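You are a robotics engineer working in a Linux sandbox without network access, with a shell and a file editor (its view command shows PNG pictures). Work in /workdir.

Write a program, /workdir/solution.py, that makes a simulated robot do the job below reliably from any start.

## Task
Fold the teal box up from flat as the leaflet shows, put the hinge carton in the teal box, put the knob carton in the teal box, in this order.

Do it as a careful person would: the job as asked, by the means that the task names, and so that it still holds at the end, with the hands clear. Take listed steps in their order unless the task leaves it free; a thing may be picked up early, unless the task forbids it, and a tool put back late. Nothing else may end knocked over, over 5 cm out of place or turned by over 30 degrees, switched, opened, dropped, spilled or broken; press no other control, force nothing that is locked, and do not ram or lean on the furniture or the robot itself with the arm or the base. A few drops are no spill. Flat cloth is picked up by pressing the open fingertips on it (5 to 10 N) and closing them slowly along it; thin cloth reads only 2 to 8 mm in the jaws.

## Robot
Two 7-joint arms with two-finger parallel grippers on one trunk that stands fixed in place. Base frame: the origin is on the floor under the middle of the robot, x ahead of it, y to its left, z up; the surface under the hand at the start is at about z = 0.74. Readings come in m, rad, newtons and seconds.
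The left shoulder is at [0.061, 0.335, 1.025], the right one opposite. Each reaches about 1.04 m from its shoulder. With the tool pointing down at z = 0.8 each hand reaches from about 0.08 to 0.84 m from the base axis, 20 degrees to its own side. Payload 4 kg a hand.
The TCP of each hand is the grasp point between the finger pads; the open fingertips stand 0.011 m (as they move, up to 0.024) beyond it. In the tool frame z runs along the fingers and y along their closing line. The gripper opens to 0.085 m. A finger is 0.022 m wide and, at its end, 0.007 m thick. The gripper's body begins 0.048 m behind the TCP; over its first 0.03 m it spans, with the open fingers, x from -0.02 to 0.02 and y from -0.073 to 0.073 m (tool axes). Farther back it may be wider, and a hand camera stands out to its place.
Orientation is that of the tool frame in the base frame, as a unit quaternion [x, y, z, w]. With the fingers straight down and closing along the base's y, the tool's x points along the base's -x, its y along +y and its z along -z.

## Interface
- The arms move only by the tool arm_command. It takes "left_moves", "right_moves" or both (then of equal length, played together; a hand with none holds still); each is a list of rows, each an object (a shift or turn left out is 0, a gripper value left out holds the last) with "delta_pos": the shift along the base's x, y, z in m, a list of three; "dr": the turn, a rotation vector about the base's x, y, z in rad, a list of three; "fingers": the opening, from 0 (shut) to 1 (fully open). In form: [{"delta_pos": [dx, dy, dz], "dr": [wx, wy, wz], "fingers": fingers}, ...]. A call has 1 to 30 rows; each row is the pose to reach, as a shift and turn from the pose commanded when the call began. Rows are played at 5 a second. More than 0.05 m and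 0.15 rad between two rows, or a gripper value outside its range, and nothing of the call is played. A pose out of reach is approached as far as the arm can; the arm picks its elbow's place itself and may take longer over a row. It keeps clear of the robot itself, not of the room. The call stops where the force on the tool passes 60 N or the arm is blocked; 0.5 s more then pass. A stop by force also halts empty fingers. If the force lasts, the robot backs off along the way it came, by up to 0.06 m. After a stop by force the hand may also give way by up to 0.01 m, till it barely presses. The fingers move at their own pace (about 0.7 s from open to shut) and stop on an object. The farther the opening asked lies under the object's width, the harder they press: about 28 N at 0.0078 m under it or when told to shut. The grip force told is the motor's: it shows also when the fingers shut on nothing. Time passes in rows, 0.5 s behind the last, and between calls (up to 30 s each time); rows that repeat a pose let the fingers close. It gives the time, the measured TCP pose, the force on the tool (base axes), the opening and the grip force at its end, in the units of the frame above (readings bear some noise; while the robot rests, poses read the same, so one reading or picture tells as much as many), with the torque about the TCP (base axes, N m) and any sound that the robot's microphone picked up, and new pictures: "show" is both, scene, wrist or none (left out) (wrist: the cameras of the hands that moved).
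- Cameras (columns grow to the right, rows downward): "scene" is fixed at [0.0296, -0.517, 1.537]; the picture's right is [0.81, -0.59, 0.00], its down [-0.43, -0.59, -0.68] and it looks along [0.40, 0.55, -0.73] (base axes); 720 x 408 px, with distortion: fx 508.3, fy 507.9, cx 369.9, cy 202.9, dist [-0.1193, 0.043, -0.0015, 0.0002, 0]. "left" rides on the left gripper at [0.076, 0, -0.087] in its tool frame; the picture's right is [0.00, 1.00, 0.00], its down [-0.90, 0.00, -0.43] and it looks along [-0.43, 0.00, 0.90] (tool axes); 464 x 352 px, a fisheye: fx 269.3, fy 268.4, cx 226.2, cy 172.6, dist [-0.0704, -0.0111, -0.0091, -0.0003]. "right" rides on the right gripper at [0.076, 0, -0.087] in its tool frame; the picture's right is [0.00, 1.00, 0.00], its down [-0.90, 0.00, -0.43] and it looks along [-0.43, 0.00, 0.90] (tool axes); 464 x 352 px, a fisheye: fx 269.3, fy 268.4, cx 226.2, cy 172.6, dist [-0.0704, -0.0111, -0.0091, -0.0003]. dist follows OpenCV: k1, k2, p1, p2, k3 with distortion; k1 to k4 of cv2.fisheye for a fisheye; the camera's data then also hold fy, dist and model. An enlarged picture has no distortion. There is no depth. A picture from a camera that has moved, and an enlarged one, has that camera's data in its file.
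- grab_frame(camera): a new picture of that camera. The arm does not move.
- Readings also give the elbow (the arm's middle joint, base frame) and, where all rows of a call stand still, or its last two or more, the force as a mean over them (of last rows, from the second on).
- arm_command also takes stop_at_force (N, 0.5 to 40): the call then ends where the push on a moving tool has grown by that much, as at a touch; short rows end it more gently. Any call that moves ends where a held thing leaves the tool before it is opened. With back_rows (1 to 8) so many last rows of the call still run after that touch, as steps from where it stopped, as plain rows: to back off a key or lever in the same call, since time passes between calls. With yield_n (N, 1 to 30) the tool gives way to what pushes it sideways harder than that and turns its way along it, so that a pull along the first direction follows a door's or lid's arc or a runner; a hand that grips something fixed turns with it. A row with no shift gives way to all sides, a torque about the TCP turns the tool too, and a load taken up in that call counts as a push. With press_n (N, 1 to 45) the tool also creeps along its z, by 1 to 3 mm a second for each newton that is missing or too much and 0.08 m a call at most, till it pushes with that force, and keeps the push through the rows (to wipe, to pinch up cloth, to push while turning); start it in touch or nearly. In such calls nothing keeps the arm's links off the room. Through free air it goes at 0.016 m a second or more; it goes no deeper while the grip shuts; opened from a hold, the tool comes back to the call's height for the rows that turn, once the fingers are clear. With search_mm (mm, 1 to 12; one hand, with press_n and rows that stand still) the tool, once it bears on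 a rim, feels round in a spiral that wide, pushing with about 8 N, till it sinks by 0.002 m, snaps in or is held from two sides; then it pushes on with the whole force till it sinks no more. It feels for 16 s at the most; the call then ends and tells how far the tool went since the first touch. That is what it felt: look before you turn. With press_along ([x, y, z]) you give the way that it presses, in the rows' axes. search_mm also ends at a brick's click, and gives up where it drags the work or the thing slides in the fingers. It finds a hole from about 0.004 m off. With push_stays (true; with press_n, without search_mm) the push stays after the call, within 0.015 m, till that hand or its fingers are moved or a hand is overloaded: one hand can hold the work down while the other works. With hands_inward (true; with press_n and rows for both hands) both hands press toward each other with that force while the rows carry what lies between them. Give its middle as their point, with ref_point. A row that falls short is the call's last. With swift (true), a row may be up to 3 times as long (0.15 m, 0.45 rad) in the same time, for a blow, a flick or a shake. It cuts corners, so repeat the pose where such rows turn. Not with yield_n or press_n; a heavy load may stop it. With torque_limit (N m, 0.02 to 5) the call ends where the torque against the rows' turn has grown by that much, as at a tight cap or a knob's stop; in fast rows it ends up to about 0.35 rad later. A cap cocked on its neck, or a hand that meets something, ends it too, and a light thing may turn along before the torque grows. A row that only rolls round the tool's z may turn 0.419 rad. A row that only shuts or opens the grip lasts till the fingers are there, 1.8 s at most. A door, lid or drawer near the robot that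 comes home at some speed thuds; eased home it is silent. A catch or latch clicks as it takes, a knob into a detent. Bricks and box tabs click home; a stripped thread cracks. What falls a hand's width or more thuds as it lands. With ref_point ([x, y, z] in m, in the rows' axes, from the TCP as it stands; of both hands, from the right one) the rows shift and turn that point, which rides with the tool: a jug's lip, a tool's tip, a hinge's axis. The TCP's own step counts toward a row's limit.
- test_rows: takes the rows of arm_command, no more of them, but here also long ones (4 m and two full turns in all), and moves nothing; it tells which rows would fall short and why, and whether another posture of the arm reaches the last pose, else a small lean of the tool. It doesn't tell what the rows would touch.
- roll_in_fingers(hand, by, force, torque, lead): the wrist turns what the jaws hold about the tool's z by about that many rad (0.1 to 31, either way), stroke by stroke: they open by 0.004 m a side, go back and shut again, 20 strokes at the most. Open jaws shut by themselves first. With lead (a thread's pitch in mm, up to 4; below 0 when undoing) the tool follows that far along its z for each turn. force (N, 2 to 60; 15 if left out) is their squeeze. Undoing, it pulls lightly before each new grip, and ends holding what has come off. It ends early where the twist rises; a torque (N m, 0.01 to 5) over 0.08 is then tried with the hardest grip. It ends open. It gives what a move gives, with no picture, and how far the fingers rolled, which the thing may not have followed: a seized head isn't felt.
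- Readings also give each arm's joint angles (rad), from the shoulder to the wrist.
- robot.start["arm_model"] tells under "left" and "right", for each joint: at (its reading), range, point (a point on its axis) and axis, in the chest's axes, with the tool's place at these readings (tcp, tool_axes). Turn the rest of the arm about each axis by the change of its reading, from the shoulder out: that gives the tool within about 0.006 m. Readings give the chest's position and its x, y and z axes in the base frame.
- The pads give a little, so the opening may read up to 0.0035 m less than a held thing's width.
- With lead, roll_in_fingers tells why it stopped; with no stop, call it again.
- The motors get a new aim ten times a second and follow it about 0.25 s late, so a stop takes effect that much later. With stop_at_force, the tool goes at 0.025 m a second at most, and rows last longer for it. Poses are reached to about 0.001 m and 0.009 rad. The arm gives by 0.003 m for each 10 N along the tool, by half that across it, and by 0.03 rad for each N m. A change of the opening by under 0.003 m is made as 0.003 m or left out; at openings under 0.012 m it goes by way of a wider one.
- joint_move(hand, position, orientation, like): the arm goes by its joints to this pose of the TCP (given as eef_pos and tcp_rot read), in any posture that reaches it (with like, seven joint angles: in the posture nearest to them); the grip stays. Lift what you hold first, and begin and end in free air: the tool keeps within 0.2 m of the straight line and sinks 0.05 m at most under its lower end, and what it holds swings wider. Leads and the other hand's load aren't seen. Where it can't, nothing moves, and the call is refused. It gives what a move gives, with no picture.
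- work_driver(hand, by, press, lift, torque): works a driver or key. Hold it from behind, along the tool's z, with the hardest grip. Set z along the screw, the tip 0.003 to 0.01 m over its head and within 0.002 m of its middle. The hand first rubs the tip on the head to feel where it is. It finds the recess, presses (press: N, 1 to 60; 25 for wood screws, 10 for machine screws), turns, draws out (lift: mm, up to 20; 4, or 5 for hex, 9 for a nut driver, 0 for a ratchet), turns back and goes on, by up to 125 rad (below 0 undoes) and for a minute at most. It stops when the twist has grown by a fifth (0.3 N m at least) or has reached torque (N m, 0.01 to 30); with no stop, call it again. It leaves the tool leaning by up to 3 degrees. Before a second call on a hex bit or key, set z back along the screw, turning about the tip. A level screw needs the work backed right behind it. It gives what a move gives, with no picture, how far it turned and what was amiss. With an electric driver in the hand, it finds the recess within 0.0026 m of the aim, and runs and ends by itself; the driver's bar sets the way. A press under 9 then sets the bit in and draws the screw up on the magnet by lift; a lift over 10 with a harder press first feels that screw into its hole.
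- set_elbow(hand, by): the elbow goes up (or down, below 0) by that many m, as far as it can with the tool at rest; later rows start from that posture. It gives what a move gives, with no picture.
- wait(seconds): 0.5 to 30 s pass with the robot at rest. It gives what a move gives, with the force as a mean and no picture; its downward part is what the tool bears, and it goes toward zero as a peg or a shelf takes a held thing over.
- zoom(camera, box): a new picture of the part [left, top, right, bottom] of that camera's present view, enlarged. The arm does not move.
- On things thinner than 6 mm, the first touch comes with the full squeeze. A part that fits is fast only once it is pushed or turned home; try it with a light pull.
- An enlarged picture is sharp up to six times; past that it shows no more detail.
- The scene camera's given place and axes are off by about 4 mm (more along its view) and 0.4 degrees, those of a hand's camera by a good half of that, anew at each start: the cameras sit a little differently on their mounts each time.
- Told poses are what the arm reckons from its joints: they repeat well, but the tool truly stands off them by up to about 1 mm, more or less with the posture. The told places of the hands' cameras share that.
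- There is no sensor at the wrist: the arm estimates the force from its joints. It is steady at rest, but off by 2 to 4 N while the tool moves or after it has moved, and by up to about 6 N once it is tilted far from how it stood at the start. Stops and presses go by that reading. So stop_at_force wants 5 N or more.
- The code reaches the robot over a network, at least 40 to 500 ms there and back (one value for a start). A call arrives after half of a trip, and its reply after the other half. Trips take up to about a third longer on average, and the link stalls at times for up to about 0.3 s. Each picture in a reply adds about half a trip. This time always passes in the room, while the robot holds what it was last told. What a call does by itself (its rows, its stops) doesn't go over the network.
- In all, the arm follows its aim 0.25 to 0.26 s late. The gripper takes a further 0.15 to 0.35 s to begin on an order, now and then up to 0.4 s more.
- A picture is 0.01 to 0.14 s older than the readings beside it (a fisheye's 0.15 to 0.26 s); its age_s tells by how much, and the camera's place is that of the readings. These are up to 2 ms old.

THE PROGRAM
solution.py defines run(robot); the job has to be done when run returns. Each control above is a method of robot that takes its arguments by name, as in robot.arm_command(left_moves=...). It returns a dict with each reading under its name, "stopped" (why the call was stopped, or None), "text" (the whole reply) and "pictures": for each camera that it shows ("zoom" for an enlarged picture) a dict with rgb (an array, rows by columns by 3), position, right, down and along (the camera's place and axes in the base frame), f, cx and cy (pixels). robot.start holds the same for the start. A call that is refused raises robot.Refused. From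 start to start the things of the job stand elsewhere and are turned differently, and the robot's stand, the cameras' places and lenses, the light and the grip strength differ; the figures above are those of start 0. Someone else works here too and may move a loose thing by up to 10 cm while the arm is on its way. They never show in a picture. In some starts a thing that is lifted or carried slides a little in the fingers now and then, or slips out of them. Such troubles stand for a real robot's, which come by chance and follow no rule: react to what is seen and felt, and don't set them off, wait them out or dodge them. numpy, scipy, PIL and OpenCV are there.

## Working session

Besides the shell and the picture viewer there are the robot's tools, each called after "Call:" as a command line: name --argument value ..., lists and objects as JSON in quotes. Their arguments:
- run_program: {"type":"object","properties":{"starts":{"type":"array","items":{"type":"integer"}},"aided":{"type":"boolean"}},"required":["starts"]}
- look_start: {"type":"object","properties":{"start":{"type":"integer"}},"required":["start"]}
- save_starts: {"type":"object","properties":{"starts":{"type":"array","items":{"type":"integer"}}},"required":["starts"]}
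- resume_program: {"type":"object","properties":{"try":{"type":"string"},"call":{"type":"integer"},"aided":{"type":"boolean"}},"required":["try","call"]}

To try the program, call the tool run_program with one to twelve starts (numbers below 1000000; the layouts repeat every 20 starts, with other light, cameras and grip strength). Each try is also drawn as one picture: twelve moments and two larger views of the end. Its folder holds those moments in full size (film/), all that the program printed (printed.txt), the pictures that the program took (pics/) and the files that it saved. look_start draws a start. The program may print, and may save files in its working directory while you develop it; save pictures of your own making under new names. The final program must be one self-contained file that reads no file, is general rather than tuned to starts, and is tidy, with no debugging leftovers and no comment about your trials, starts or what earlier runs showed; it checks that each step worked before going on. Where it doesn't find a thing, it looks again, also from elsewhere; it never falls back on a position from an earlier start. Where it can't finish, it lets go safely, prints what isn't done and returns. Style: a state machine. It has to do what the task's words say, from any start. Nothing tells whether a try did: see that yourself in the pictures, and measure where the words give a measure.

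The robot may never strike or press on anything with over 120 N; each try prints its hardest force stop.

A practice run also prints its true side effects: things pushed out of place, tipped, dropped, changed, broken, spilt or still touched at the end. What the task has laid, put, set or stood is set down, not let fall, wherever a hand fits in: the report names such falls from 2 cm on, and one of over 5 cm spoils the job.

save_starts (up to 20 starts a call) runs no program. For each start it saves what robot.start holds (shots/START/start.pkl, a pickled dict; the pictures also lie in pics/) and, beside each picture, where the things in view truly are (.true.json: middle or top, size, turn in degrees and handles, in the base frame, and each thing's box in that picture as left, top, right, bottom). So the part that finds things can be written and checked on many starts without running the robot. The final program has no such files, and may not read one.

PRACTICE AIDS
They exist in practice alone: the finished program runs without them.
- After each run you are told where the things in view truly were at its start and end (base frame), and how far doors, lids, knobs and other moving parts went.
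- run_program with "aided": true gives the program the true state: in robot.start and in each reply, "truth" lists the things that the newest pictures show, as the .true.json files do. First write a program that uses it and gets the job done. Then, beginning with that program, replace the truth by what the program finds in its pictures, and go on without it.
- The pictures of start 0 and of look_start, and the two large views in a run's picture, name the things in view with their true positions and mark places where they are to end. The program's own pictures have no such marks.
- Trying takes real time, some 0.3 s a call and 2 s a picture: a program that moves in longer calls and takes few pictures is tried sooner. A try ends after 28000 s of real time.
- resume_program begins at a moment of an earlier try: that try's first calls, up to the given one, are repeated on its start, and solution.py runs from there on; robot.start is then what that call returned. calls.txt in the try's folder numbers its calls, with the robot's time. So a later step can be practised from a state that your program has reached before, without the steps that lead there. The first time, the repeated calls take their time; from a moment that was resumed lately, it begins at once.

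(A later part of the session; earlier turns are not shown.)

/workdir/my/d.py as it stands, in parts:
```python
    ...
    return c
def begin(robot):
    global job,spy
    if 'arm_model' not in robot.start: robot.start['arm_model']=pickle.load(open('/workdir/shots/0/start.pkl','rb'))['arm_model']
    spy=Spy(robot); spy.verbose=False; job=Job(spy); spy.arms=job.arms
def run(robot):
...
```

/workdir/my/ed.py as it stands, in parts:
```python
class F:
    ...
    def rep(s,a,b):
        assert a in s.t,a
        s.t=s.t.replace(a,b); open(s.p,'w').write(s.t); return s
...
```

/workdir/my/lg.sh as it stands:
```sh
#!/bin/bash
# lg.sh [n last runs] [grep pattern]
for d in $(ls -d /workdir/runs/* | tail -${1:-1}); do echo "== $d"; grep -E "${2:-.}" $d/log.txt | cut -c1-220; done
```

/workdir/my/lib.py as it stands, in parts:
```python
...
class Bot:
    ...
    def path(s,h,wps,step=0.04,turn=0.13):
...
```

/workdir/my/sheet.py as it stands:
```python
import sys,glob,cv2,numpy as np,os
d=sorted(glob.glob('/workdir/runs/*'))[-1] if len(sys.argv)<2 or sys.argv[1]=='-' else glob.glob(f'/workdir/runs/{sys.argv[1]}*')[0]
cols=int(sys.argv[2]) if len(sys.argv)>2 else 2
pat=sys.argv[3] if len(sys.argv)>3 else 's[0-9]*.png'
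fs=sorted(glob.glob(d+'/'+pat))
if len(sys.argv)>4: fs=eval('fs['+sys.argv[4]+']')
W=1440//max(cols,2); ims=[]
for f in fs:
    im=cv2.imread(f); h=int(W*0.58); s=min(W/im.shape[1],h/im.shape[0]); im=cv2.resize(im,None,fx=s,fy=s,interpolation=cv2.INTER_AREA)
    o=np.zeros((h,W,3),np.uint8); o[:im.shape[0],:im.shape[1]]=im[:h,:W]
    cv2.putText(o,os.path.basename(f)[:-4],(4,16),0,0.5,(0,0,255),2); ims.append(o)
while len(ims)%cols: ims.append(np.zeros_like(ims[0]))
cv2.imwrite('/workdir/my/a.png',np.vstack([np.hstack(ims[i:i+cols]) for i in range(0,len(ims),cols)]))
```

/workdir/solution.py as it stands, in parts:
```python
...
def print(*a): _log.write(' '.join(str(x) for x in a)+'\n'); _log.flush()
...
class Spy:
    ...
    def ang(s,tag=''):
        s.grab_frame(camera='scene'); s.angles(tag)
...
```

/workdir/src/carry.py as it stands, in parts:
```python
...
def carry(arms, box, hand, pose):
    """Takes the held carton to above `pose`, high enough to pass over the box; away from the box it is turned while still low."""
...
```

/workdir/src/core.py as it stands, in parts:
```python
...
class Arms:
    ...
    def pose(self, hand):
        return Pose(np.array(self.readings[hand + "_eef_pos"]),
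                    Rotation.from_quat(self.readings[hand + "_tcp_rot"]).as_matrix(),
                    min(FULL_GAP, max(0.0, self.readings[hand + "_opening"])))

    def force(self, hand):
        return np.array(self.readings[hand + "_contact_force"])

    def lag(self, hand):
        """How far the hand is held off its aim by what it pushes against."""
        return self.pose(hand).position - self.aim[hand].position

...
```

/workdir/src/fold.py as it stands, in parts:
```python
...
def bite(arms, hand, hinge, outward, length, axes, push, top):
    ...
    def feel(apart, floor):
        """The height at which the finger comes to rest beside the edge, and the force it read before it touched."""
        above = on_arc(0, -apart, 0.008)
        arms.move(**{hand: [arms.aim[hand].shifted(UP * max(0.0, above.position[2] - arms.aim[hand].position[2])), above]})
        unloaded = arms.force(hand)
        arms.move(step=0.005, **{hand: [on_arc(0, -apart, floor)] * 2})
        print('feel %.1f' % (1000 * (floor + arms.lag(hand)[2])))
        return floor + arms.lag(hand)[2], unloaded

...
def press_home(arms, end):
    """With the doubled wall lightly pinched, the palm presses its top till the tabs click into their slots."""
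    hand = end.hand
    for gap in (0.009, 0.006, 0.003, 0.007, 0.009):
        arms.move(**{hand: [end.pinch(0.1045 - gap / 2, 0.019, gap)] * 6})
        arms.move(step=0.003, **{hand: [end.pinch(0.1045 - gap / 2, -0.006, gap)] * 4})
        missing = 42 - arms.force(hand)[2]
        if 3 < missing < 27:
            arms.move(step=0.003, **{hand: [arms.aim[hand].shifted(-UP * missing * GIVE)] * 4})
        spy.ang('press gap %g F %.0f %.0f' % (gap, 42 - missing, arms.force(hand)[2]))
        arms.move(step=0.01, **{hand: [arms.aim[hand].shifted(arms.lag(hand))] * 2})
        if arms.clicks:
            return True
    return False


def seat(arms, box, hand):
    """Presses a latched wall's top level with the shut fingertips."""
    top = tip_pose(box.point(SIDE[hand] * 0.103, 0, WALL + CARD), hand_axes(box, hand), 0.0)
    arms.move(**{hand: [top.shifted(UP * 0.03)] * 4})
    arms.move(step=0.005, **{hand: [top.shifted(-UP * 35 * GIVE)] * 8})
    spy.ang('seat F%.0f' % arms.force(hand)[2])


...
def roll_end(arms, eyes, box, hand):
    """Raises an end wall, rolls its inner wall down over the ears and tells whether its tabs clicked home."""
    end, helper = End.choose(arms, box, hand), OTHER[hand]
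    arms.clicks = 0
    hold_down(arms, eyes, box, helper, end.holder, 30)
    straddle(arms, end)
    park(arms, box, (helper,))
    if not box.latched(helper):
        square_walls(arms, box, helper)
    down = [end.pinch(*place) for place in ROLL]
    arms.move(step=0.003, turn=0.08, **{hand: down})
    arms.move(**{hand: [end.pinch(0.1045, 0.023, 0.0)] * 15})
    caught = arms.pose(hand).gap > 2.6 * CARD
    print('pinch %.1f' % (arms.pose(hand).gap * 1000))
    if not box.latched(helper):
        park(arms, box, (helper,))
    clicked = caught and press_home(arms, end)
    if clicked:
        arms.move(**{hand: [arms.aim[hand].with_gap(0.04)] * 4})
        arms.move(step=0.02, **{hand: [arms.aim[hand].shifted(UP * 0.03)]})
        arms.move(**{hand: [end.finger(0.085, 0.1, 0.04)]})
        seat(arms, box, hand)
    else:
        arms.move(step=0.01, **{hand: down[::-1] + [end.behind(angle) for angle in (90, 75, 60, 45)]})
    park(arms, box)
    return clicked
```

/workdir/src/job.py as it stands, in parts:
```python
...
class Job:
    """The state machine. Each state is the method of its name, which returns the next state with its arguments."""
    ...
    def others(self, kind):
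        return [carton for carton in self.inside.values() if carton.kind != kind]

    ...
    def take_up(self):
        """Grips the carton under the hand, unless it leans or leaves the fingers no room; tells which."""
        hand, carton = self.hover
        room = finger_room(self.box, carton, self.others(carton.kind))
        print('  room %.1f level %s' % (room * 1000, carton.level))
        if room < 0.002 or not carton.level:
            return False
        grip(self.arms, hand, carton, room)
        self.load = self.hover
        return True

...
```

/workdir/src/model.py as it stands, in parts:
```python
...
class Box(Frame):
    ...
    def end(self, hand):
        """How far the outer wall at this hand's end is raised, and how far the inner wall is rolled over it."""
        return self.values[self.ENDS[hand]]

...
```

Call:
resume_program --try "064_start108" --call 407 --aided true

```text
start 108: the program ran to its end; ended at 1269 s after 342 calls; force stops 0; side effects: kit knobs was dropped, not set down; knob carton was let fall 10 cm into its place; picture: runs/071_start108/film.png
truly, at the start (base frame, m): teal box middle [0.563, -0.08, 0.741], turned 83.0 degrees; hinge carton middle [0.414, 0.262, 0.754], turned -96.0 degrees; teal box inside top [0.559, -0.08, 0.743], turned 83.0 degrees; knob carton middle [0.457, -0.374, 0.754], turned 63.0 degrees; teal box left inner wall middle [0.537, -0.288, 0.741], turned to 0.0 degrees (shut 90.0, open 0.0); teal box left wall top middle [0.541, -0.254, 0.741], turned to 0.0 degrees (shut 90.0, open 0.0); teal box left outer wall middle [0.546, -0.219, 0.741], turned to 0.0 degrees (shut 90.0, open 0.0); teal box left front ear middle [0.642, -0.226, 0.741], turned to 0.0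 degrees (shut 90.0, open 0.0); teal box left back ear middle [0.45, -0.202, 0.741], turned to 0.0 degrees (shut 90.0, open 0.0); teal box right back ear middle [0.484, 0.066, 0.741], turned to 0.0 degrees (shut 90.0, open 0.0); teal box front wall middle [0.66, -0.092, 0.741], turned to 0.0 degrees (shut 90.0, open 0.0); teal box back wall middle [0.466, -0.068, 0.741], turned to 0.0 degrees (shut 90.0, open 0.0); teal box right outer wall middle [0.58, 0.059, 0.741], turned to 0.0 degrees (shut 90.0, open 0.0); teal box right wall top middle [0.585, 0.093, 0.741], turned to 0.0 degrees (shut 90.0, open 0.0); teal box right inner wall middle [0.589, 0.127, 0.741], turned to 0.0 degrees (shut 90.0, open 0.0); leaflet middle [0.839, -0.132, 0.873], turned -93.0 degrees
truly, at the end (base frame, m): teal box middle [0.553, -0.08, 0.741], turned 80.0 degrees; hinge carton middle [0.557, -0.04, 0.757], turned -99.0 degrees; teal box inside top [0.549, -0.08, 0.743], turned 80.0 degrees; knob carton middle [0.529, -0.145, 0.757], turned -104.0 degrees; teal box left wall top middle [0.535, -0.184, 0.804], turned to 90.6 degrees (shut 90.0, open 0.0); teal box right wall top middle [0.57, 0.024, 0.805], turned to 88.2 degrees (shut 90.0, open 0.0); teal box left outer wall middle [0.535, -0.187, 0.773], turned to 89.6 degrees (shut 90.0, open 0.0); teal box left inner wall middle [0.536, -0.18, 0.773], turned to 88.7 degrees (shut 90.0, open 0.0); teal box right outer wall middle [0.571, 0.027, 0.773], turned to 89.6 degrees (shut 90.0, open 0.0); teal box right inner wall middle [0.57, 0.02, 0.774], turned to 91.2 degrees (shut 90.0, open 0.0); teal box left front ear middle [0.572, -0.19, 0.772], turned to 89.6 degrees (shut 90.0, open 0.0); teal box right front ear middle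 [0.607, 0.017, 0.772], turned to 89.6 degrees (shut 90.0, open 0.0); teal box back wall middle [0.487, -0.069, 0.773], turned to 89.4 degrees (shut 90.0, open 0.0); teal box front wall middle [0.619, -0.091, 0.773], turned to 89.4 degrees (shut 90.0, open 0.0); leaflet middle [0.839, -0.132, 0.873], turned -93.0 degrees
truly, parts that move: teal box left inner wall turns from 90 (shut) to 0 (open) degrees: 0 at the start, 0 to 88.7 on the way, 88.7 at the end; teal box left wall top turns from 90 (shut) to 0 (open) degrees: 0 at the start, 0 to 90.7 on the way, 90.6 at the end; teal box left outer wall turns from 90 (shut) to 0 (open) degrees: 0 at the start, 0 to 89.6 on the way, 89.6 at the end; teal box left front ear turns from 90 (shut) to 0 (open) degrees: 0 at the start, 0 to 89.6 on the way, 89.6 at the end; teal box left back ear turns from 90 (shut) to 0 (open) degrees: 0 at the start, 0 to 0 on the way, 0 at the end; teal box right back ear turns from 90 (shut) to 0 (open) degrees: 0 at the start, 0 to 89.6 on the way, 89.6 at the end; teal box front wall turns from 90 (shut) to 0 (open) degrees: 0 at the start, 0 to 89.4 on the way, 89.4 at the end; teal box back wall turns from 90 (shut) to 0 (open) degrees: 0 at the start, 0 to 89.4 on the way, 89.4 at the end
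```

```bash
cd /workdir && my/lg.sh 1 | grep -v "changed by as much"; python3 my/sheet.py - 3
```

```text
== /workdir/runs/071_start108
  see#410 m0.000 [-2.   0.2  0.3] 88 91 90 90/0 90 90/0 90 180 90 180 h[41.  2.  4.]
  carton#414 k 3 [-1.7  1.4  0.  -0.3] 
  carton#421 k 1 [-1.3  0.8  0.2 -0.4] 
  carton#424 k 1 [-1.1  0.4  0.2 -0.4] 
  room -15.1 level True
#424 NUDGE knob carton
  see#434 m0.000 [-1.7  1.   0.3] 88 92 90 90 90 90/0 90 180 90 180 h[41.  2.  4.]
  carton#438 k 3 [ 0.7  1.6  5.5 -0.3] 
  carton#445 k 1 [-0.9  0.8  0.1  0. ] 
  carton#448 k 1 [-0.8  0.7  0.3 -0.2] 
  room 32.6 level True
  > drop d-1,-2,-0.3  Fw=89 LFe=90 LNe=90 Liw=91 Low=90 Lwt=88 Nw=89 RFe=90 Riw=89 Row=90 Rwt=91
DROP -0.118 0 0 -> [-173.    6.   14.] yaw -0.28347615761224176 tilt 180
  see#463 m0.000 [-1.9  1.2  0.3] 88 91 90 90 90 90/0 90 180 90 180 h[41.  2.  4.]
#463 FETCH knob carton
  carton#467 k 3 [  4.5 -16.9  -0.  -27.1] 
  carton#475 k 1 [-0.9  4.2  0.3 -2.6] 
  carton#478 k 1 [-1.3  3.7  0.5 -2.7] 
  room 4.9 level False
#478 NUDGE knob carton
  see#489 m0.000 [-1.7  1.2  0.3] 88 91 90 90 90 90/0 90 180 90 180 h[40.  2.  4.]
#489 FETCH knob carton
  carton#493 k 3 [ 0.9  1.3  6.9 -0.2] 
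  carton#500 k 1 [-1.2  0.8  0.1 -0.1] 
  carton#503 k 1 [-1.2  0.7  0.3 -0.1] 
  room 29.1 level True
#506 PACK
The box is folded and both cartons are in it.
  see#521 m0.001 [-1.7  1.   0.2] 88 91 90 90 90 90/0 90 180 90 180 h[40.  2.  5.] k[-36.  -0.   5.]
  > end d-1,-2,-0.2  Fw=89 LFe=90 LNe=90 Liw=91 Low=90 Lwt=88 Nw=89 RFe=90 Riw=89 Row=90 Rwt=91
  carton#526 k 3 [-0.   1.   3.1  0.5] 
  carton#533 k 1 [-3.5  0.3 -2.9  0.4] 
  carton#536 k 1 [-4.5  0.5 -2.9  0.1] 
  room 8.0 level True
#541 r:-107,0,96.5 e0,0,-1 F2,1,0 o41.2  stopped in row 5 (right hand): the held thing left the tool; the commanded pose is now the measured one
slip stopped in row 5 (right hand): the held thing left the tool; the commanded pose is now the measured one
  > drop d-1,-2,-0.2  Fw=89 LFe=90 LNe=90 Liw=91 Low=90 Lwt=88 Nw=89 RFe=90 Riw=89 Row=90 Rwt=91
DROP -0.108 0 0 -> [-140.   -3.   22.] yaw -155.19333397486227 tilt 90
  see#550 m0.000 [-1.8  0.9  0.2] 89 91 90 90 90 90/0 90 180 90 180 h[41.  2.  4.]
#550 FETCH knob carton
  carton#554 k 3 [ -1.6   1.2   0.  -26.4] (0.08, 0.028, 0.045)
  carton#561 k 1 [ -1.1   0.5   0.1 -27.2] (0.08, 0.028, 0.045)
  carton#564 k 1 [ -1.    0.2   0.2 -27.3] (0.08, 0.028, 0.045)
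  room -16.1 level True
#564 NUDGE knob carton
  see#574 m0.000 [-2.   1.2  0.1] 88 91 90 90 90 90/0 90 180 90 180 h[41.  2.  4.]
#574 FETCH knob carton
  carton#578 k 3 [-0.9  1.8  0.1  0.3] 
  carton#585 k 1 [-1.1  2.   0.2  0.5] 
  carton#588 k 1 [-1.   1.1  0.4  0.7] 
  room 3.6 level False
#588 NUDGE knob carton
  see#598 m0.000 [-1.8  1.   0.2] 88 91 90 90 90 90/0 90 180 90 180 h[41.  2.  4.]
#598 FETCH knob carton
  carton#602 k 3 [ 0.6  0.9  6.1 -0.8] 
  carton#609 k 1 [-0.8  0.3  0.2 -0.8] 
  carton#612 k 1 [-0.7 -0.2  0.3 -0.7] 
  room 29.9 level True
#615 PACK
The box is folded and both cartons are in it.
  see#630 m0.000 [-1.8  0.6  0.4] 88 91 90 90 90 90/0 90 180 90 180 h[40.  2.  4.] k[-36.   0.   5.]
  > end d0,-2,-0.4  Fw=89 LFe=90 LNe=90 Liw=91 Low=90 Lwt=88 Nw=89 RFe=90 Riw=89 Row=90 Rwt=91
  carton#635 k 3 [ 0.1  1.   2.6 -0.2] 
  carton#642 k 1 [-3.1  0.7 -2.9 -0.8] 
  carton#645 k 1 [-4.3  0.4 -2.9 -0.6] 
  room 8.2 level True
  > drop d0,-2,-0.4  Fw=89 LFe=90 LNe=90 Liw=91 Low=90 Lwt=88 Nw=89 RFe=90 Riw=89 Row=90 Rwt=91
DROP -0.005 0 0 -> [-28.  -4.  25.] yaw -168.39409534383879 tilt 90
  see#659 m0.000 [-1.7  1.1  0.4] 89 91 90 90 90 90/0 90 180 90 180 h[40.  2.  6.] k[-28.  -3.   6.]
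#659 FETCH knob carton
  carton#663 k 3 [-0.1  1.   3.3 -8.6] (0.08, 0.028, 0.045)
  carton#670 k 1 [-4.3  0.7 -3.  -9.7] (0.08, 0.028, 0.045)
  carton#673 k 1 [-6.2  1.  -3.  -9.8] (0.08, 0.028, 0.045)
The box is folded and both cartons are in it.
  see#680 m0.000 [-1.9  1.1  0.2] 88 91 90 90 90 90/0 90 180 90 180 h[40.  2.  6.] k[-28.  -3.   5.]
  > end d-1,-2,-0.2  Fw=89 LFe=90 LNe=90 Liw=91 Low=90 Lwt=88 Nw=89 RFe=90 Riw=89 Row=90 Rwt=91
  carton#685 k 3 [-0.3  0.7  3.1 -9.4] (0.08, 0.028, 0.045)
  carton#692 k 1 [ -5.2   1.2  -3.  -10.1] (0.08, 0.028, 0.045)
  carton#695 k 1 [-5.7  1.  -3.  -9.7] (0.08, 0.028, 0.045)
  room 15.6 level True
  > drop d-1,-2,-0.2  Fw=89 LFe=90 LNe=90 Liw=91 Low=90 Lwt=88 Nw=89 RFe=90 Riw=89 Row=90 Rwt=91
DROP -0.094 0 0 -> [-69.  11.  17.] yaw -184.2408518850741 tilt 0
  see#709 m0.000 [-2.   0.6  0.3] 88 91 90 90 90 90/0 90 180 90 180 h[41.  2.  4.] k[-66.  11.  -2.]
#709 FETCH knob carton
  carton#713 k 3 [-0.   2.9 -6.1  2.5] (0.08, 0.028, 0.045)
  carton#720 k 1 [-3.4  0.8 -2.9 -0.5] 
  carton#723 k 1 [-4.2  1.1 -2.9 -0.5] 
The box is folded and both cartons are in it.
  see#730 m0.000 [-2.   0.7  0.3] 88 91 90 90 90 90/0 90 180 90 180 h[41.  2.  4.] k[-66.  11.  -3.]
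  > end d0,-2,-0.3  Fw=89 LFe=90 LNe=90 Liw=91 Low=90 Lwt=88 Nw=89 RFe=90 Riw=89 Row=90 Rwt=91
  carton#735 k 3 [ 0.2  2.9 -5.7  2.8] (0.08, 0.028, 0.045)
  carton#742 k 1 [-3.3  0.7 -2.9 -0.5] 
  carton#745 k 1 [-4.2  1.1 -2.9 -0.4] 
  room -23.7 level True
NO REPICK
```

View /workdir/my/a.png

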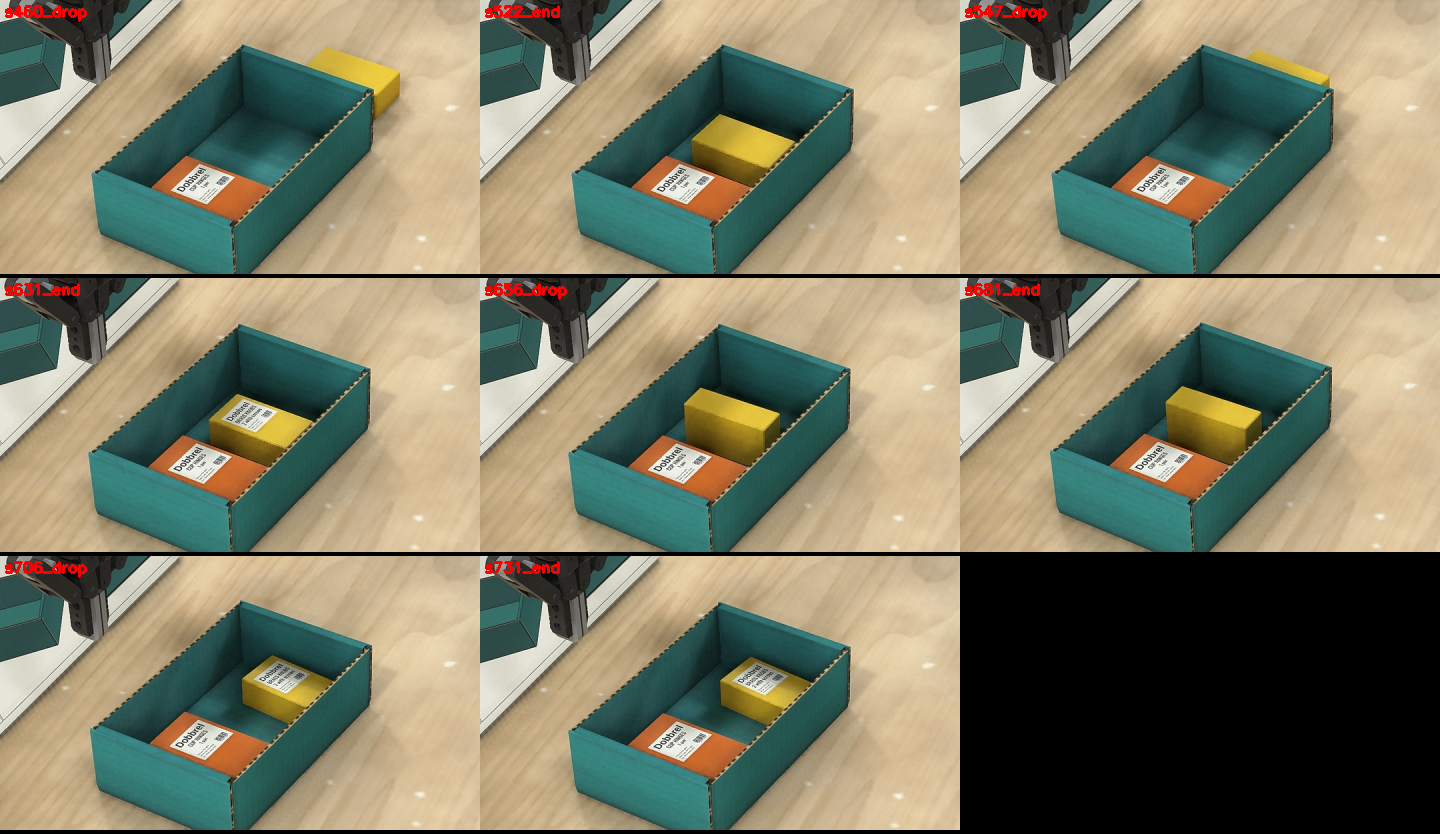

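```bash
cd /workdir
python3 - <<'E'
import sys; sys.path.insert(0,'my')
from ed import F
f=F('fold')
f.rep("        print('feel %.1f' % (1000 * (floor + arms.lag(hand)[2])))\n","")
f.rep("        spy.ang('press gap %g F %.0f %.0f' % (gap, 42 - missing, arms.force(hand)[2]))\n","")
f.rep("    spy.ang('seat F%.0f' % arms.force(hand)[2])\n","")
f.rep("    print('pinch %.1f' % (arms.pose(hand).gap * 1000))\n","")
F('job').rep("        print('  room %.1f level %s' % (room * 1000, carton.level))\n","")
d=F('my/d.py')
d.rep("spy.verbose=False; job=Job(spy)","spy.verbose=True; job=Job(spy)")
d.rep("def begin(robot):",'''_ph=press_home
def press_home(arms,end):
    n=spy.n; g=arms.pose(end.hand).gap; r=_ph(arms,end); print('PRESS pinch %.1f calls %d'%(g*1000,spy.n-n),r); return r
_fr=finger_room
def take_up(self,_f=Job.take_up):
    print('  room %.1f level %s'%(_fr(self.box,self.hover[1],self.others(self.hover[1].kind))*1000,self.hover[1].level)); return _f(self)
Job.take_up=take_up
def begin(robot):''')
E
cat > my/final.sh <<'E'
#!/bin/bash
cd /workdir; cat src/core.py src/picture.py src/model.py src/sight.py src/fold.py src/carry.py src/job.py > solution.py; python3 -m pyflakes solution.py 2>/dev/null | head; python3 -c "import ast;ast.parse(open('/workdir/solution.py').read())"; wc solution.py
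E
chmod +x my/final.sh
cat > my/sm.sh <<'E'
#!/bin/bash
# summary of last n runs
/workdir/my/lg.sh ${1:-1} 'Could|Gave|EXC|CLEAR|PRESS|locate|carton#|reach|blocked|thud|passed|folded|see#|^#[0-9]+ [A-Z_]{4,}' | python3 -c "
import sys,re
for l in sys.stdin:
    l=l.rstrip()
    if l.startswith('=='): print('\n'+l[17:],end=' '); continue
    k=re.match(r'#(\d+) ([A-Z_]{4,})(.*)',l)
    if k:
        print(''.join(w[0] for w in k.group(2).split('_'))+('@'+k.group(1) if k.group(2) in ('MAKE_ROOM','NUDGE','RECOVER','FIND_BOX','GIVE_UP','ROLL_END','FETCH') else ''),end=' '); continue
    if 'see#' in l:
        m=float(re.search(r' m(\S+)',l).group(1)); v=[abs(float(x)) for x in re.search(r'\[(.*?)\]',l).group(1).split()]
        bad=[x for x in re.findall(r'(-?\d+)/(-?\d+)',l) if abs(int(x[0])-int(x[1]))>9 and x[1]!='90' and x[1]!='0']
        if m>.012 or (max(v[:2])>3.5 and max(v)<50 and 'see#1'+l.split('#')[1][1:2]+' ' not in l) or bad: print('\n',l,end=' ')
        continue
    if 'carton#' in l:
        v=re.search(r'\[(.*?)\]',l)
        if v is None or '(' in l or max(abs(float(x)) for x in v.group(1).split())>(5 if ' 1 [' in l else 16): print('\n',l,end=' ')
        continue
    if 'PRESS' in l: print('(p%s n%s%s)'%(l.split()[2],l.split()[4],'' if 'True' in l else ' NOCLICK'),end=' '); continue
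    if 'locate' in l:
        if float(l.split()[-1])>5: print(l.strip(),end=' ')
        continue
    if 'folded' in l: print('DONE',end=' '); continue
    print('\n',l[:200],end=' ')
print()
"
E
my/mk.sh; tail -5 solution.py; grep -n "spy\|print" src/{core,picture,model,sight,fold,carry,job}.py
```

```text
    spy=Spy(robot); spy.verbose=True; job=Job(spy); spy.arms=job.arms
def run(robot):
    begin(robot)
    try: job.run()
    except Exception as e: print('EXC',repr(e),[(f.name,f.lineno) for f in traceback.extract_tb(e.__traceback__)][1:])
src/job.py:49:                print(f"Could not {state.value}: {trouble}")
src/job.py:103:        print("The box is folded and both cartons are in it.")
src/job.py:238:        print(f"Gave up trying to {failed.value}. Not done: {', '.join(left) or 'a last check'}.")
```

Call:
run_program --starts '[109,110,111,112,138,120]' --aided true

```text
start 109: the program ran to its end; ended at 840 s after 394 calls; force stops 0; side effects: none; picture: runs/072_start109/film.png
truly, at the start (base frame, m): teal box middle [0.376, -0.121, 0.741], turned -130.0 degrees; hinge carton middle [0.274, 0.245, 0.754], turned 158.0 degrees; teal box inside top [0.379, -0.123, 0.743], turned -130.0 degrees; knob carton middle [0.554, -0.412, 0.754], turned 138.0 degrees; teal box left front ear middle [0.389, 0.045, 0.741], turned to 0.0 degrees (shut 90.0, open 0.0); teal box left outer wall middle [0.467, -0.014, 0.741], turned to 0.0 degrees (shut 90.0, open 0.0); teal box left wall top middle [0.489, 0.013, 0.741], turned to 0.0 degrees (shut 90.0, open 0.0); teal box front wall middle [0.301, -0.058, 0.741], turned to 0.0 degrees (shut 90.0, open 0.0); teal box left inner wall middle [0.511, 0.039, 0.741], turned to 0.0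 degrees (shut 90.0, open 0.0); teal box left back ear middle [0.537, -0.08, 0.741], turned to 0.0 degrees (shut 90.0, open 0.0); teal box right back ear middle [0.363, -0.286, 0.741], turned to 0.0 degrees (shut 90.0, open 0.0); teal box back wall middle [0.451, -0.184, 0.741], turned to 0.0 degrees (shut 90.0, open 0.0); teal box right front ear middle [0.215, -0.161, 0.741], turned to 0.0 degrees (shut 90.0, open 0.0); teal box right outer wall middle [0.286, -0.228, 0.741], turned to 0.0 degrees (shut 90.0, open 0.0); teal box right wall top middle [0.263, -0.254, 0.741], turned to 0.0 degrees (shut 90.0, open 0.0); leaflet middle [0.722, -0.061, 0.873], turned -82.0 degrees
truly, at the end (base frame, m): teal box middle [0.384, -0.119, 0.741], turned -132.0 degrees; hinge carton middle [0.406, -0.092, 0.757], turned -132.0 degrees; teal box inside top [0.387, -0.121, 0.743], turned -132.0 degrees; knob carton middle [0.357, -0.143, 0.757], turned 48.0 degrees; teal box left wall top middle [0.454, -0.04, 0.804], turned to 90.6 degrees (shut 90.0, open 0.0); teal box right wall top middle [0.314, -0.197, 0.804], turned to 92.9 degrees (shut 90.0, open 0.0); teal box left outer wall middle [0.456, -0.038, 0.773], turned to 89.6 degrees (shut 90.0, open 0.0); teal box right outer wall middle [0.312, -0.2, 0.773], turned to 89.6 degrees (shut 90.0, open 0.0); teal box left inner wall middle [0.452, -0.043, 0.773], turned to 88.7 degrees (shut 90.0, open 0.0); teal box right inner wall middle [0.317, -0.194, 0.773], turned to 86.5 degrees (shut 90.0, open 0.0); teal box left back ear middle [0.482, -0.065, 0.772], turned to 89.6 degrees (shut 90.0, open 0.0); teal box right back ear middle [0.342, -0.222, 0.772], turned to 89.6 degrees (shut 90.0, open 0.0); teal box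 back wall middle [0.434, -0.163, 0.773], turned to 89.4 degrees (shut 90.0, open 0.0); teal box front wall middle [0.335, -0.075, 0.773], turned to 90.5 degrees (shut 90.0, open 0.0); leaflet middle [0.722, -0.061, 0.873], turned -82.0 degrees
truly, parts that move: teal box left front ear turns from 90 (shut) to 0 (open) degrees: 0 at the start, -22.1 to 154.5 on the way, 89.6 at the end; teal box left outer wall turns from 90 (shut) to 0 (open) degrees: 0 at the start, 0 to 90.5 on the way, 89.6 at the end; teal box left wall top turns from 90 (shut) to 0 (open) degrees: 0 at the start, 0 to 91.8 on the way, 90.6 at the end; teal box front wall turns from 90 (shut) to 0 (open) degrees: 0 at the start, 0 to 144.3 on the way, 90.5 at the end; teal box left inner wall turns from 90 (shut) to 0 (open) degrees: 0 at the start, 0 to 135.3 on the way, 88.7 at the end; teal box left back ear turns from 90 (shut) to 0 (open) degrees: 0 at the start, -22.6 to 156.8 on the way, 89.6 at the end; teal box right back ear turns from 90 (shut) to 0 (open) degrees: 0 at the start, -22.6 to 154.8 on the way, 89.6 at the end; teal box back wall turns from 90 (shut) to 0 (open) degrees: 0 at the start, 0 to 144.5 on the way, 89.4 at the end

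start 110: the program ran to its end; ended at 867 s after 376 calls; force stops 0; side effects: none; picture: runs/072_start110/film.png
truly, at the start (base frame, m): teal box middle [0.437, 0.115, 0.741], turned -101.0 degrees; hinge carton middle [0.3, 0.331, 0.754], turned -41.0 degrees; teal box inside top [0.441, 0.114, 0.743], turned -101.0 degrees; knob carton middle [0.433, -0.317, 0.754], turned 27.0 degrees; teal box right back ear middle [0.507, -0.036, 0.741], turned to 0.0 degrees (shut 90.0, open 0.0); teal box left inner wall middle [0.476, 0.32, 0.741], turned to 0.0 degrees (shut 90.0, open 0.0); teal box left wall top middle [0.47, 0.286, 0.741], turned to 0.0 degrees (shut 90.0, open 0.0); teal box right wall top middle [0.404, -0.057, 0.741], turned to 0.0 degrees (shut 90.0, open 0.0); teal box right outer wall middle [0.411, -0.023, 0.741], turned to 0.0 degrees (shut 90.0, open 0.0); teal box right inner wall middle [0.398, -0.091, 0.741], turned to 0.0 degrees (shut 90.0, open 0.0); leaflet middle [0.743, 0.056, 0.873], turned -94.0 degrees; teal box left outer wall middle [0.463, 0.252, 0.741], turned to 0.0 degrees (shut 90.0, open 0.0); teal box left back ear middle [0.557, 0.229, 0.741], turned to 0.0 degrees (shut 90.0, open 0.0); teal box back wall middle [0.533, 0.096, 0.741], turned to 0.0 degrees (shut 90.0, open 0.0); teal box left front ear middle [0.367, 0.265, 0.741], turned to 0.0 degrees (shut 90.0, open 0.0); teal box right front ear middle [0.317, 0.0, 0.741], turned to 0.0 degrees (shut 90.0, open 0.0)
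truly, at the end (base frame, m): teal box middle [0.439, 0.115, 0.741], turned -102.0 degrees; hinge carton middle [0.442, 0.151, 0.757], turned 79.0 degrees; teal box inside top [0.443, 0.114, 0.743], turned -102.0 degrees; knob carton middle [0.427, 0.079, 0.757], turned -101.0 degrees; teal box right wall top middle [0.418, 0.012, 0.805], turned to 90.4 degrees (shut 90.0, open 0.0); teal box left wall top middle [0.46, 0.218, 0.804], turned to 90.9 degrees (shut 90.0, open 0.0); teal box right outer wall middle [0.417, 0.009, 0.773], turned to 89.6 degrees (shut 90.0, open 0.0); teal box left outer wall middle [0.461, 0.222, 0.773], turned to 89.6 degrees (shut 90.0, open 0.0); teal box right inner wall middle [0.419, 0.016, 0.773], turned to 88.9 degrees (shut 90.0, open 0.0); teal box left inner wall middle [0.459, 0.215, 0.773], turned to 88.5 degrees (shut 90.0, open 0.0); teal box right back ear middle [0.454, 0.005, 0.772], turned to 89.6 degrees (shut 90.0, open 0.0); teal box left back ear middle [0.496, 0.211, 0.772], turned to 89.6 degrees (shut 90.0, open 0.0); teal box front wall middle [0.374, 0.129, 0.773], turned to 90.1 degrees (shut 90.0, open 0.0); teal box back wall middle [0.504, 0.102, 0.773], turned to 89.4 degrees (shut 90.0, open 0.0); leaflet middle [0.743, 0.056, 0.873], turned -94.0 degrees
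truly, parts that move: teal box right back ear turns from 90 (shut) to 0 (open) degrees: 0 at the start, -17.3 to 154.7 on the way, 89.6 at the end; teal box left inner wall turns from 90 (shut) to 0 (open) degrees: 0 at the start, 0 to 126.7 on the way, 88.5 at the end; teal box left wall top turns from 90 (shut) to 0 (open) degrees: 0 at the start, -0.4 to 92.1 on the way, 90.9 at the end; teal box right wall top turns from 90 (shut) to 0 (open) degrees: 0 at the start, 0 to 91.6 on the way, 90.4 at the end; teal box right outer wall turns from 90 (shut) to 0 (open) degrees: 0 at the start, 0 to 90.5 on the way, 89.6 at the end; teal box right inner wall turns from 90 (shut) to 0 (open) degrees: 0 at the start, 0 to 128.7 on the way, 88.9 at the end; teal box left outer wall turns from 90 (shut) to 0 (open) degrees: 0 at the start, 0 to 90.5 on the way, 89.6 at the end; teal box left back ear turns from 90 (shut) to 0 (open) degrees: 0 at the start, -17.3 to 156.9 on the way, 89.6 at the end

start 111: the program ran to its end; ended at 759 s after 373 calls; force stops 0; side effects: none; picture: runs/072_start111/film.png
truly, at the start (base frame, m): teal box middle [0.419, -0.039, 0.741], turned 107.0 degrees; hinge carton middle [0.515, 0.31, 0.754], turned 113.0 degrees; teal box inside top [0.415, -0.04, 0.743], turned 107.0 degrees; knob carton middle [0.374, -0.297, 0.754], turned 156.0 degrees; teal box left inner wall middle [0.481, -0.238, 0.741], turned to 0.0 degrees (shut 90.0, open 0.0); teal box left wall top middle [0.471, -0.206, 0.741], turned to 0.0 degrees (shut 90.0, open 0.0); teal box left outer wall middle [0.461, -0.172, 0.741], turned to 0.0 degrees (shut 90.0, open 0.0); teal box left front ear middle [0.552, -0.139, 0.741],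 turned to 0.0 degrees (shut 90.0, open 0.0); teal box left back ear middle [0.367, -0.196, 0.741], turned to 0.0 degrees (shut 90.0, open 0.0); teal box front wall middle [0.513, -0.009, 0.741], turned to 0.0 degrees (shut 90.0, open 0.0); teal box right front ear middle [0.471, 0.119, 0.741], turned to 0.0 degrees (shut 90.0, open 0.0); teal box back wall middle [0.325, -0.068, 0.741], turned to 0.0 degrees (shut 90.0, open 0.0); teal box right inner wall middle [0.357, 0.161, 0.741], turned to 0.0 degrees (shut 90.0, open 0.0); teal box right wall top middle [0.367, 0.128, 0.741], turned to 0.0 degrees (shut 90.0, open 0.0); teal box right outer wall middle [0.378, 0.095, 0.741], turned to 0.0 degrees (shut 90.0, open 0.0); leaflet middle [0.721, 0.005, 0.873], turned -79.0 degrees
truly, at the end (base frame, m): teal box middle [0.428, -0.039, 0.741], turned 107.0 degrees; hinge carton middle [0.417, -0.006, 0.757], turned 107.0 degrees; teal box inside top [0.424, -0.04, 0.743], turned 107.0 degrees; knob carton middle [0.438, -0.075, 0.757], turned 107.0 degrees; teal box left wall top middle [0.458, -0.14, 0.804], turned to 91.4 degrees (shut 90.0, open 0.0); teal box right wall top middle [0.398, 0.062, 0.804], turned to 90.8 degrees (shut 90.0, open 0.0); teal box left outer wall middle [0.459, -0.143, 0.773], turned to 89.6 degrees (shut 90.0, open 0.0); teal box right outer wall middle [0.397, 0.065, 0.773], turned to 89.6 degrees (shut 90.0, open 0.0); teal box left inner wall middle [0.457, -0.136, 0.773], turned to 88.0 degrees (shut 90.0, open 0.0); teal box right inner wall middle [0.399, 0.058, 0.773], turned to 88.6 degrees (shut 90.0, open 0.0); teal box left front ear middle [0.494, -0.129, 0.772], turned to 89.6 degrees (shut 90.0, open 0.0); teal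 box right front ear middle [0.434, 0.072, 0.772], turned to 89.6 degrees (shut 90.0, open 0.0); teal box back wall middle [0.364, -0.058, 0.773], turned to 89.8 degrees (shut 90.0, open 0.0); teal box front wall middle [0.492, -0.02, 0.773], turned to 89.3 degrees (shut 90.0, open 0.0); leaflet middle [0.721, 0.005, 0.873], turned -79.0 degrees
truly, parts that move: teal box left inner wall turns from 90 (shut) to 0 (open) degrees: 0 at the start, 0 to 127.5 on the way, 88 at the end; teal box left wall top turns from 90 (shut) to 0 (open) degrees: 0 at the start, -0.4 to 92.5 on the way, 91.4 at the end; teal box left outer wall turns from 90 (shut) to 0 (open) degrees: 0 at the start, 0 to 90.5 on the way, 89.6 at the end; teal box left front ear turns from 90 (shut) to 0 (open) degrees: 0 at the start, -18.3 to 156.6 on the way, 89.6 at the end; teal box left back ear turns from 90 (shut) to 0 (open) degrees: 0 at the start, -17.7 to 154.1 on the way, 89.6 at the end; teal box front wall turns from 90 (shut) to 0 (open) degrees: 0 at the start, 0 to 143 on the way, 89.3 at the end; teal box right front ear turns from 90 (shut) to 0 (open) degrees: 0 at the start, -18.3 to 156.1 on the way, 89.6 at the end; teal box back wall turns from 90 (shut) to 0 (open) degrees: 0 at the start, 0 to 142.7 on the way, 89.8 at the end

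start 112: the program ran to its end; ended at 681 s after 373 calls; force stops 0; side effects: none; picture: runs/072_start112/film.png
truly, at the start (base frame, m): teal box middle [0.435, 0.08, 0.741], turned 93.0 degrees; hinge carton middle [0.55, 0.381, 0.754], turned 56.0 degrees; teal box inside top [0.431, 0.08, 0.743], turned 93.0 degrees; knob carton middle [0.424, -0.304, 0.754], turned -94.0 degrees; teal box right wall top middle [0.425, 0.255, 0.741], turned to 0.0 degrees (shut 90.0, open 0.0); teal box right front ear middle [0.524, 0.22, 0.741], turned to 0.0 degrees (shut 90.0, open 0.0); teal box right inner wall middle [0.423, 0.289, 0.741], turned to 0.0 degrees (shut 90.0, open 0.0); teal box right outer wall middle [0.427, 0.22, 0.741], turned to 0.0 degrees (shut 90.0, open 0.0); teal box right back ear middle [0.331, 0.209, 0.741], turned to 0.0 degrees (shut 90.0, open 0.0); teal box left inner wall middle [0.446, -0.129, 0.741], turned to 0.0 degrees (shut 90.0, open 0.0); teal box left wall top middle [0.444, -0.095, 0.741], turned to 0.0 degrees (shut 90.0, open 0.0); teal box left outer wall middle [0.442, -0.06, 0.741], turned to 0.0 degrees (shut 90.0, open 0.0); teal box front wall middle [0.533, 0.085, 0.741], turned to 0.0 degrees (shut 90.0, open 0.0); teal box left back ear middle [0.346, -0.06, 0.741], turned to 0.0 degrees (shut 90.0, open 0.0); teal box left front ear middle [0.539, -0.049, 0.741], turned to 0.0 degrees (shut 90.0, open 0.0); teal box back wall middle [0.337, 0.075, 0.741], turned to 0.0 degrees (shut 90.0, open 0.0)
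truly, at the end (base frame, m): teal box middle [0.437, 0.076, 0.741], turned 92.0 degrees; hinge carton middle [0.431, 0.11, 0.757], turned 92.0 degrees; teal box inside top [0.433, 0.076, 0.743], turned 92.0 degrees; knob carton middle [0.438, 0.039, 0.757], turned -87.0 degrees; teal box right wall top middle [0.432, 0.181, 0.804], turned to 91.1 degrees (shut 90.0, open 0.0); teal box left wall top middle [0.441, -0.029, 0.804], turned to 90.7 degrees (shut 90.0, open 0.0); teal box right outer wall middle [0.432, 0.184, 0.773], turned to 89.6 degrees (shut 90.0, open 0.0); teal box left outer wall middle [0.441, -0.033, 0.773], turned to 89.6 degrees (shut 90.0, open 0.0); teal box right inner wall middle [0.433, 0.177, 0.773], turned to 88.2 degrees (shut 90.0, open 0.0); teal box left inner wall middle [0.441, -0.025, 0.773], turned to 88.6 degrees (shut 90.0, open 0.0); teal box right front ear middle [0.469, 0.182, 0.772], turned to 89.6 degrees (shut 90.0, open 0.0); teal box left front ear middle [0.478, -0.028, 0.772], turned to 89.6 degrees (shut 90.0, open 0.0); teal box back wall middle [0.37, 0.073, 0.773], turned to 89.4 degrees (shut 90.0, open 0.0); teal box front wall middle [0.504, 0.079, 0.773], turned to 89.3 degrees (shut 90.0, open 0.0); leaflet middle [0.734, 0.057, 0.873], turned -77.0 degrees
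truly, parts that move: teal box right wall top turns from 90 (shut) to 0 (open) degrees: 0 at the start, -0.5 to 92.3 on the way, 91.1 at the end; teal box right front ear turns from 90 (shut) to 0 (open) degrees: 0 at the start, -19.6 to 154.7 on the way, 89.6 at the end; teal box right inner wall turns from 90 (shut) to 0 (open) degrees: 0 at the start, 0 to 126.8 on the way, 88.2 at the end; teal box right outer wall turns from 90 (shut) to 0 (open) degrees: 0 at the start, 0 to 90.8 on the way, 89.6 at the end; teal box right back ear turns from 90 (shut) to 0 (open) degrees: 0 at the start, -21.5 to 157.8 on the way, 89.6 at the end; teal box left inner wall turns from 90 (shut) to 0 (open) degrees: 0 at the start, 0 to 128.2 on the way, 88.6 at the end; teal box left wall top turns from 90 (shut) to 0 (open) degrees: 0 at the start, 0 to 91.9 on the way, 90.7 at the end; teal box left outer wall turns from 90 (shut) to 0 (open) degrees: 0 at the start, 0 to 90.5 on the way, 89.6 at the end

start 138: the program ran to its end; ended at 757 s after 407 calls; force stops 0; side effects: none; picture: runs/072_start138/film.png
truly, at the start (base frame, m): teal box middle [0.507, -0.044, 0.741], turned 67.0 degrees; hinge carton middle [0.52, 0.335, 0.754], turned -150.0 degrees; teal box inside top [0.503, -0.042, 0.743], turned 67.0 degrees; knob carton middle [0.419, -0.312, 0.754], turned 82.0 degrees; teal box right back ear middle [0.469, 0.118, 0.741], turned to 0.0 degrees (shut 90.0, open 0.0); teal box right inner wall middle [0.587, 0.149, 0.741], turned to 0.0 degrees (shut 90.0, open 0.0); teal box right wall top middle [0.574, 0.118, 0.741], turned to 0.0 degrees (shut 90.0, open 0.0); teal box right outer wall middle [0.561, 0.086, 0.741],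 turned to 0.0 degrees (shut 90.0, open 0.0); teal box left wall top middle [0.439, -0.205, 0.741], turned to 0.0 degrees (shut 90.0, open 0.0); teal box left inner wall middle [0.426, -0.237, 0.741], turned to 0.0 degrees (shut 90.0, open 0.0); teal box left front ear middle [0.544, -0.205, 0.741], turned to 0.0 degrees (shut 90.0, open 0.0); teal box left outer wall middle [0.453, -0.173, 0.741], turned to 0.0 degrees (shut 90.0, open 0.0); teal box right front ear middle [0.648, 0.044, 0.741], turned to 0.0 degrees (shut 90.0, open 0.0); teal box left back ear middle [0.366, -0.131, 0.741], turned to 0.0 degrees (shut 90.0, open 0.0); teal box back wall middle [0.416, -0.006, 0.741], turned to 0.0 degrees (shut 90.0, open 0.0); teal box front wall middle [0.597, -0.081, 0.741], turned to 0.0 degrees (shut 90.0, open 0.0)
truly, at the end (base frame, m): teal box middle [0.514, -0.049, 0.741], turned 64.0 degrees; hinge carton middle [0.527, -0.018, 0.757], turned -116.0 degrees; teal box inside top [0.51, -0.048, 0.743], turned 64.0 degrees; knob carton middle [0.495, -0.082, 0.757], turned 64.0 degrees; teal box right wall top middle [0.559, 0.046, 0.805], turned to 89.4 degrees (shut 90.0, open 0.0); teal box left wall top middle [0.469, -0.144, 0.805], turned to 89.2 degrees (shut 90.0, open 0.0); teal box right outer wall middle [0.561, 0.049, 0.773], turned to 89.6 degrees (shut 90.0, open 0.0); teal box left outer wall middle [0.467, -0.147, 0.773], turned to 89.6 degrees (shut 90.0, open 0.0); teal box right inner wall middle [0.558, 0.042, 0.774], turned to 90.0 degrees (shut 90.0, open 0.0); teal box left inner wall middle [0.47, -0.141, 0.774], turned to 90.2 degrees (shut 90.0, open 0.0); teal box right back ear middle [0.526, 0.061, 0.772], turned to 89.6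 degrees (shut 90.0, open 0.0); teal box right front ear middle [0.593, 0.03, 0.772], turned to 89.6 degrees (shut 90.0, open 0.0); teal box left front ear middle [0.502, -0.16, 0.772], turned to 89.6 degrees (shut 90.0, open 0.0); teal box back wall middle [0.454, -0.021, 0.773], turned to 89.4 degrees (shut 90.0, open 0.0); teal box front wall middle [0.574, -0.078, 0.773], turned to 89.4 degrees (shut 90.0, open 0.0); leaflet middle [0.788, -0.075, 0.873], turned -89.0 degrees
truly, parts that move: teal box right back ear turns from 90 (shut) to 0 (open) degrees: 0 at the start, -20.5 to 154.1 on the way, 89.6 at the end; teal box right inner wall turns from 90 (shut) to 0 (open) degrees: 0 at the start, 0 to 130.9 on the way, 90 at the end; teal box right wall top turns from 90 (shut) to 0 (open) degrees: 0 at the start, 0 to 90.6 on the way, 89.4 at the end; teal box right outer wall turns from 90 (shut) to 0 (open) degrees: 0 at the start, 0 to 90.9 on the way, 89.6 at the end; teal box left wall top turns from 90 (shut) to 0 (open) degrees: 0 at the start, 0 to 90.3 on the way, 89.2 at the end; teal box left inner wall turns from 90 (shut) to 0 (open) degrees: 0 at the start, 0 to 125.2 on the way, 90.2 at the end; teal box left front ear turns from 90 (shut) to 0 (open) degrees: 0 at the start, -14.6 to 155.1 on the way, 89.6 at the end; teal box left outer wall turns from 90 (shut) to 0 (open) degrees: 0 at the start, 0 to 90.5 on the way, 89.6 at the end

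start 120: the program ran to its end; ended at 696 s after 379 calls; force stops 0; side effects: none; picture: runs/072_start120/film.png
truly, at the start (base frame, m): teal box middle [0.465, -0.081, 0.741], turned 47.0 degrees; hinge carton middle [0.482, 0.276, 0.754], turned 142.0 degrees; teal box inside top [0.462, -0.079, 0.743], turned 47.0 degrees; knob carton middle [0.379, -0.346, 0.754], turned -152.0 degrees; teal box left front ear middle [0.444, -0.246, 0.741], turned to 0.0 degrees (shut 90.0, open 0.0); teal box right back ear middle [0.486, 0.083, 0.741], turned to 0.0 degrees (shut 90.0, open 0.0); teal box right inner wall middle [0.608, 0.072, 0.741], turned to 0.0 degrees (shut 90.0, open 0.0); teal box right wall top middle [0.584, 0.047, 0.741], turned to 0.0 degrees (shut 90.0, open 0.0); teal box right outer wall middle [0.561, 0.021, 0.741], turned to 0.0 degrees (shut 90.0, open 0.0); teal box front wall middle [0.537, -0.148, 0.741], turned to 0.0 degrees (shut 90.0, open 0.0); teal box left wall top middle [0.346, -0.209, 0.741], turned to 0.0 degrees (shut 90.0, open 0.0); teal box left outer wall middle [0.37, -0.184, 0.741], turned to 0.0 degrees (shut 90.0, open 0.0); teal box left inner wall middle [0.323, -0.234, 0.741], turned to 0.0 degrees (shut 90.0, open 0.0); teal box back wall middle [0.393, -0.014, 0.741], turned to 0.0 degrees (shut 90.0, open 0.0); leaflet middle [0.781, 0.004, 0.873], turned -92.0 degrees; teal box right front ear middle [0.628, -0.049, 0.741], turned to 0.0 degrees (shut 90.0, open 0.0)
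truly, at the end (base frame, m): teal box middle [0.475, -0.083, 0.741], turned 45.0 degrees; hinge carton middle [0.497, -0.057, 0.757], turned -135.0 degrees; teal box inside top [0.472, -0.08, 0.743], turned 45.0 degrees; knob carton middle [0.448, -0.112, 0.757], turned 45.0 degrees; teal box right wall top middle [0.549, -0.009, 0.805], turned to 85.9 degrees (shut 90.0, open 0.0); teal box left wall top middle [0.401, -0.158, 0.805], turned to 90.0 degrees (shut 90.0, open 0.0); teal box right outer wall middle [0.551, -0.006, 0.773], turned to 89.6 degrees (shut 90.0, open 0.0); teal box left outer wall middle [0.398, -0.16, 0.773], turned to 89.6 degrees (shut 90.0, open 0.0); teal box right inner wall middle [0.546, -0.011, 0.774], turned to 93.5 degrees (shut 90.0, open 0.0); teal box left inner wall middle [0.403, -0.155, 0.773], turned to 89.4 degrees (shut 90.0, open 0.0); teal box left front ear middle [0.427, -0.184, 0.772], turned to 89.6 degrees (shut 90.0, open 0.0); teal box right front ear middle [0.575, -0.035, 0.772], turned to 89.6 degrees (shut 90.0, open 0.0); leaflet middle [0.781, 0.004, 0.873], turned -92.0 degrees; teal box back wall middle [0.428, -0.037, 0.773], turned to 90.6 degrees (shut 90.0, open 0.0); teal box front wall middle [0.522, -0.13, 0.773], turned to 89.4 degrees (shut 90.0, open 0.0)
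truly, parts that move: teal box left front ear turns from 90 (shut) to 0 (open) degrees: 0 at the start, -20.4 to 155.1 on the way, 89.6 at the end; teal box right back ear turns from 90 (shut) to 0 (open) degrees: 0 at the start, -19.4 to 154.9 on the way, 89.6 at the end; teal box right inner wall turns from 90 (shut) to 0 (open) degrees: 0 at the start, 0 to 133.2 on the way, 93.5 at the end; teal box right wall top turns from 90 (shut) to 0 (open) degrees: 0 at the start, 0 to 87.1 on the way, 85.9 at the end; teal box right outer wall turns from 90 (shut) to 0 (open) degrees: 0 at the start, 0 to 90.5 on the way, 89.6 at the end; teal box front wall turns from 90 (shut) to 0 (open) degrees: 0 at the start, 0 to 143.7 on the way, 89.4 at the end; teal box left wall top turns from 90 (shut) to 0 (open) degrees: 0 at the start, 0 to 91.2 on the way, 90 at the end; teal box left outer wall turns from 90 (shut) to 0 (open) degrees: 0 at the start, 0 to 90.5 on the way, 89.6 at the end
```

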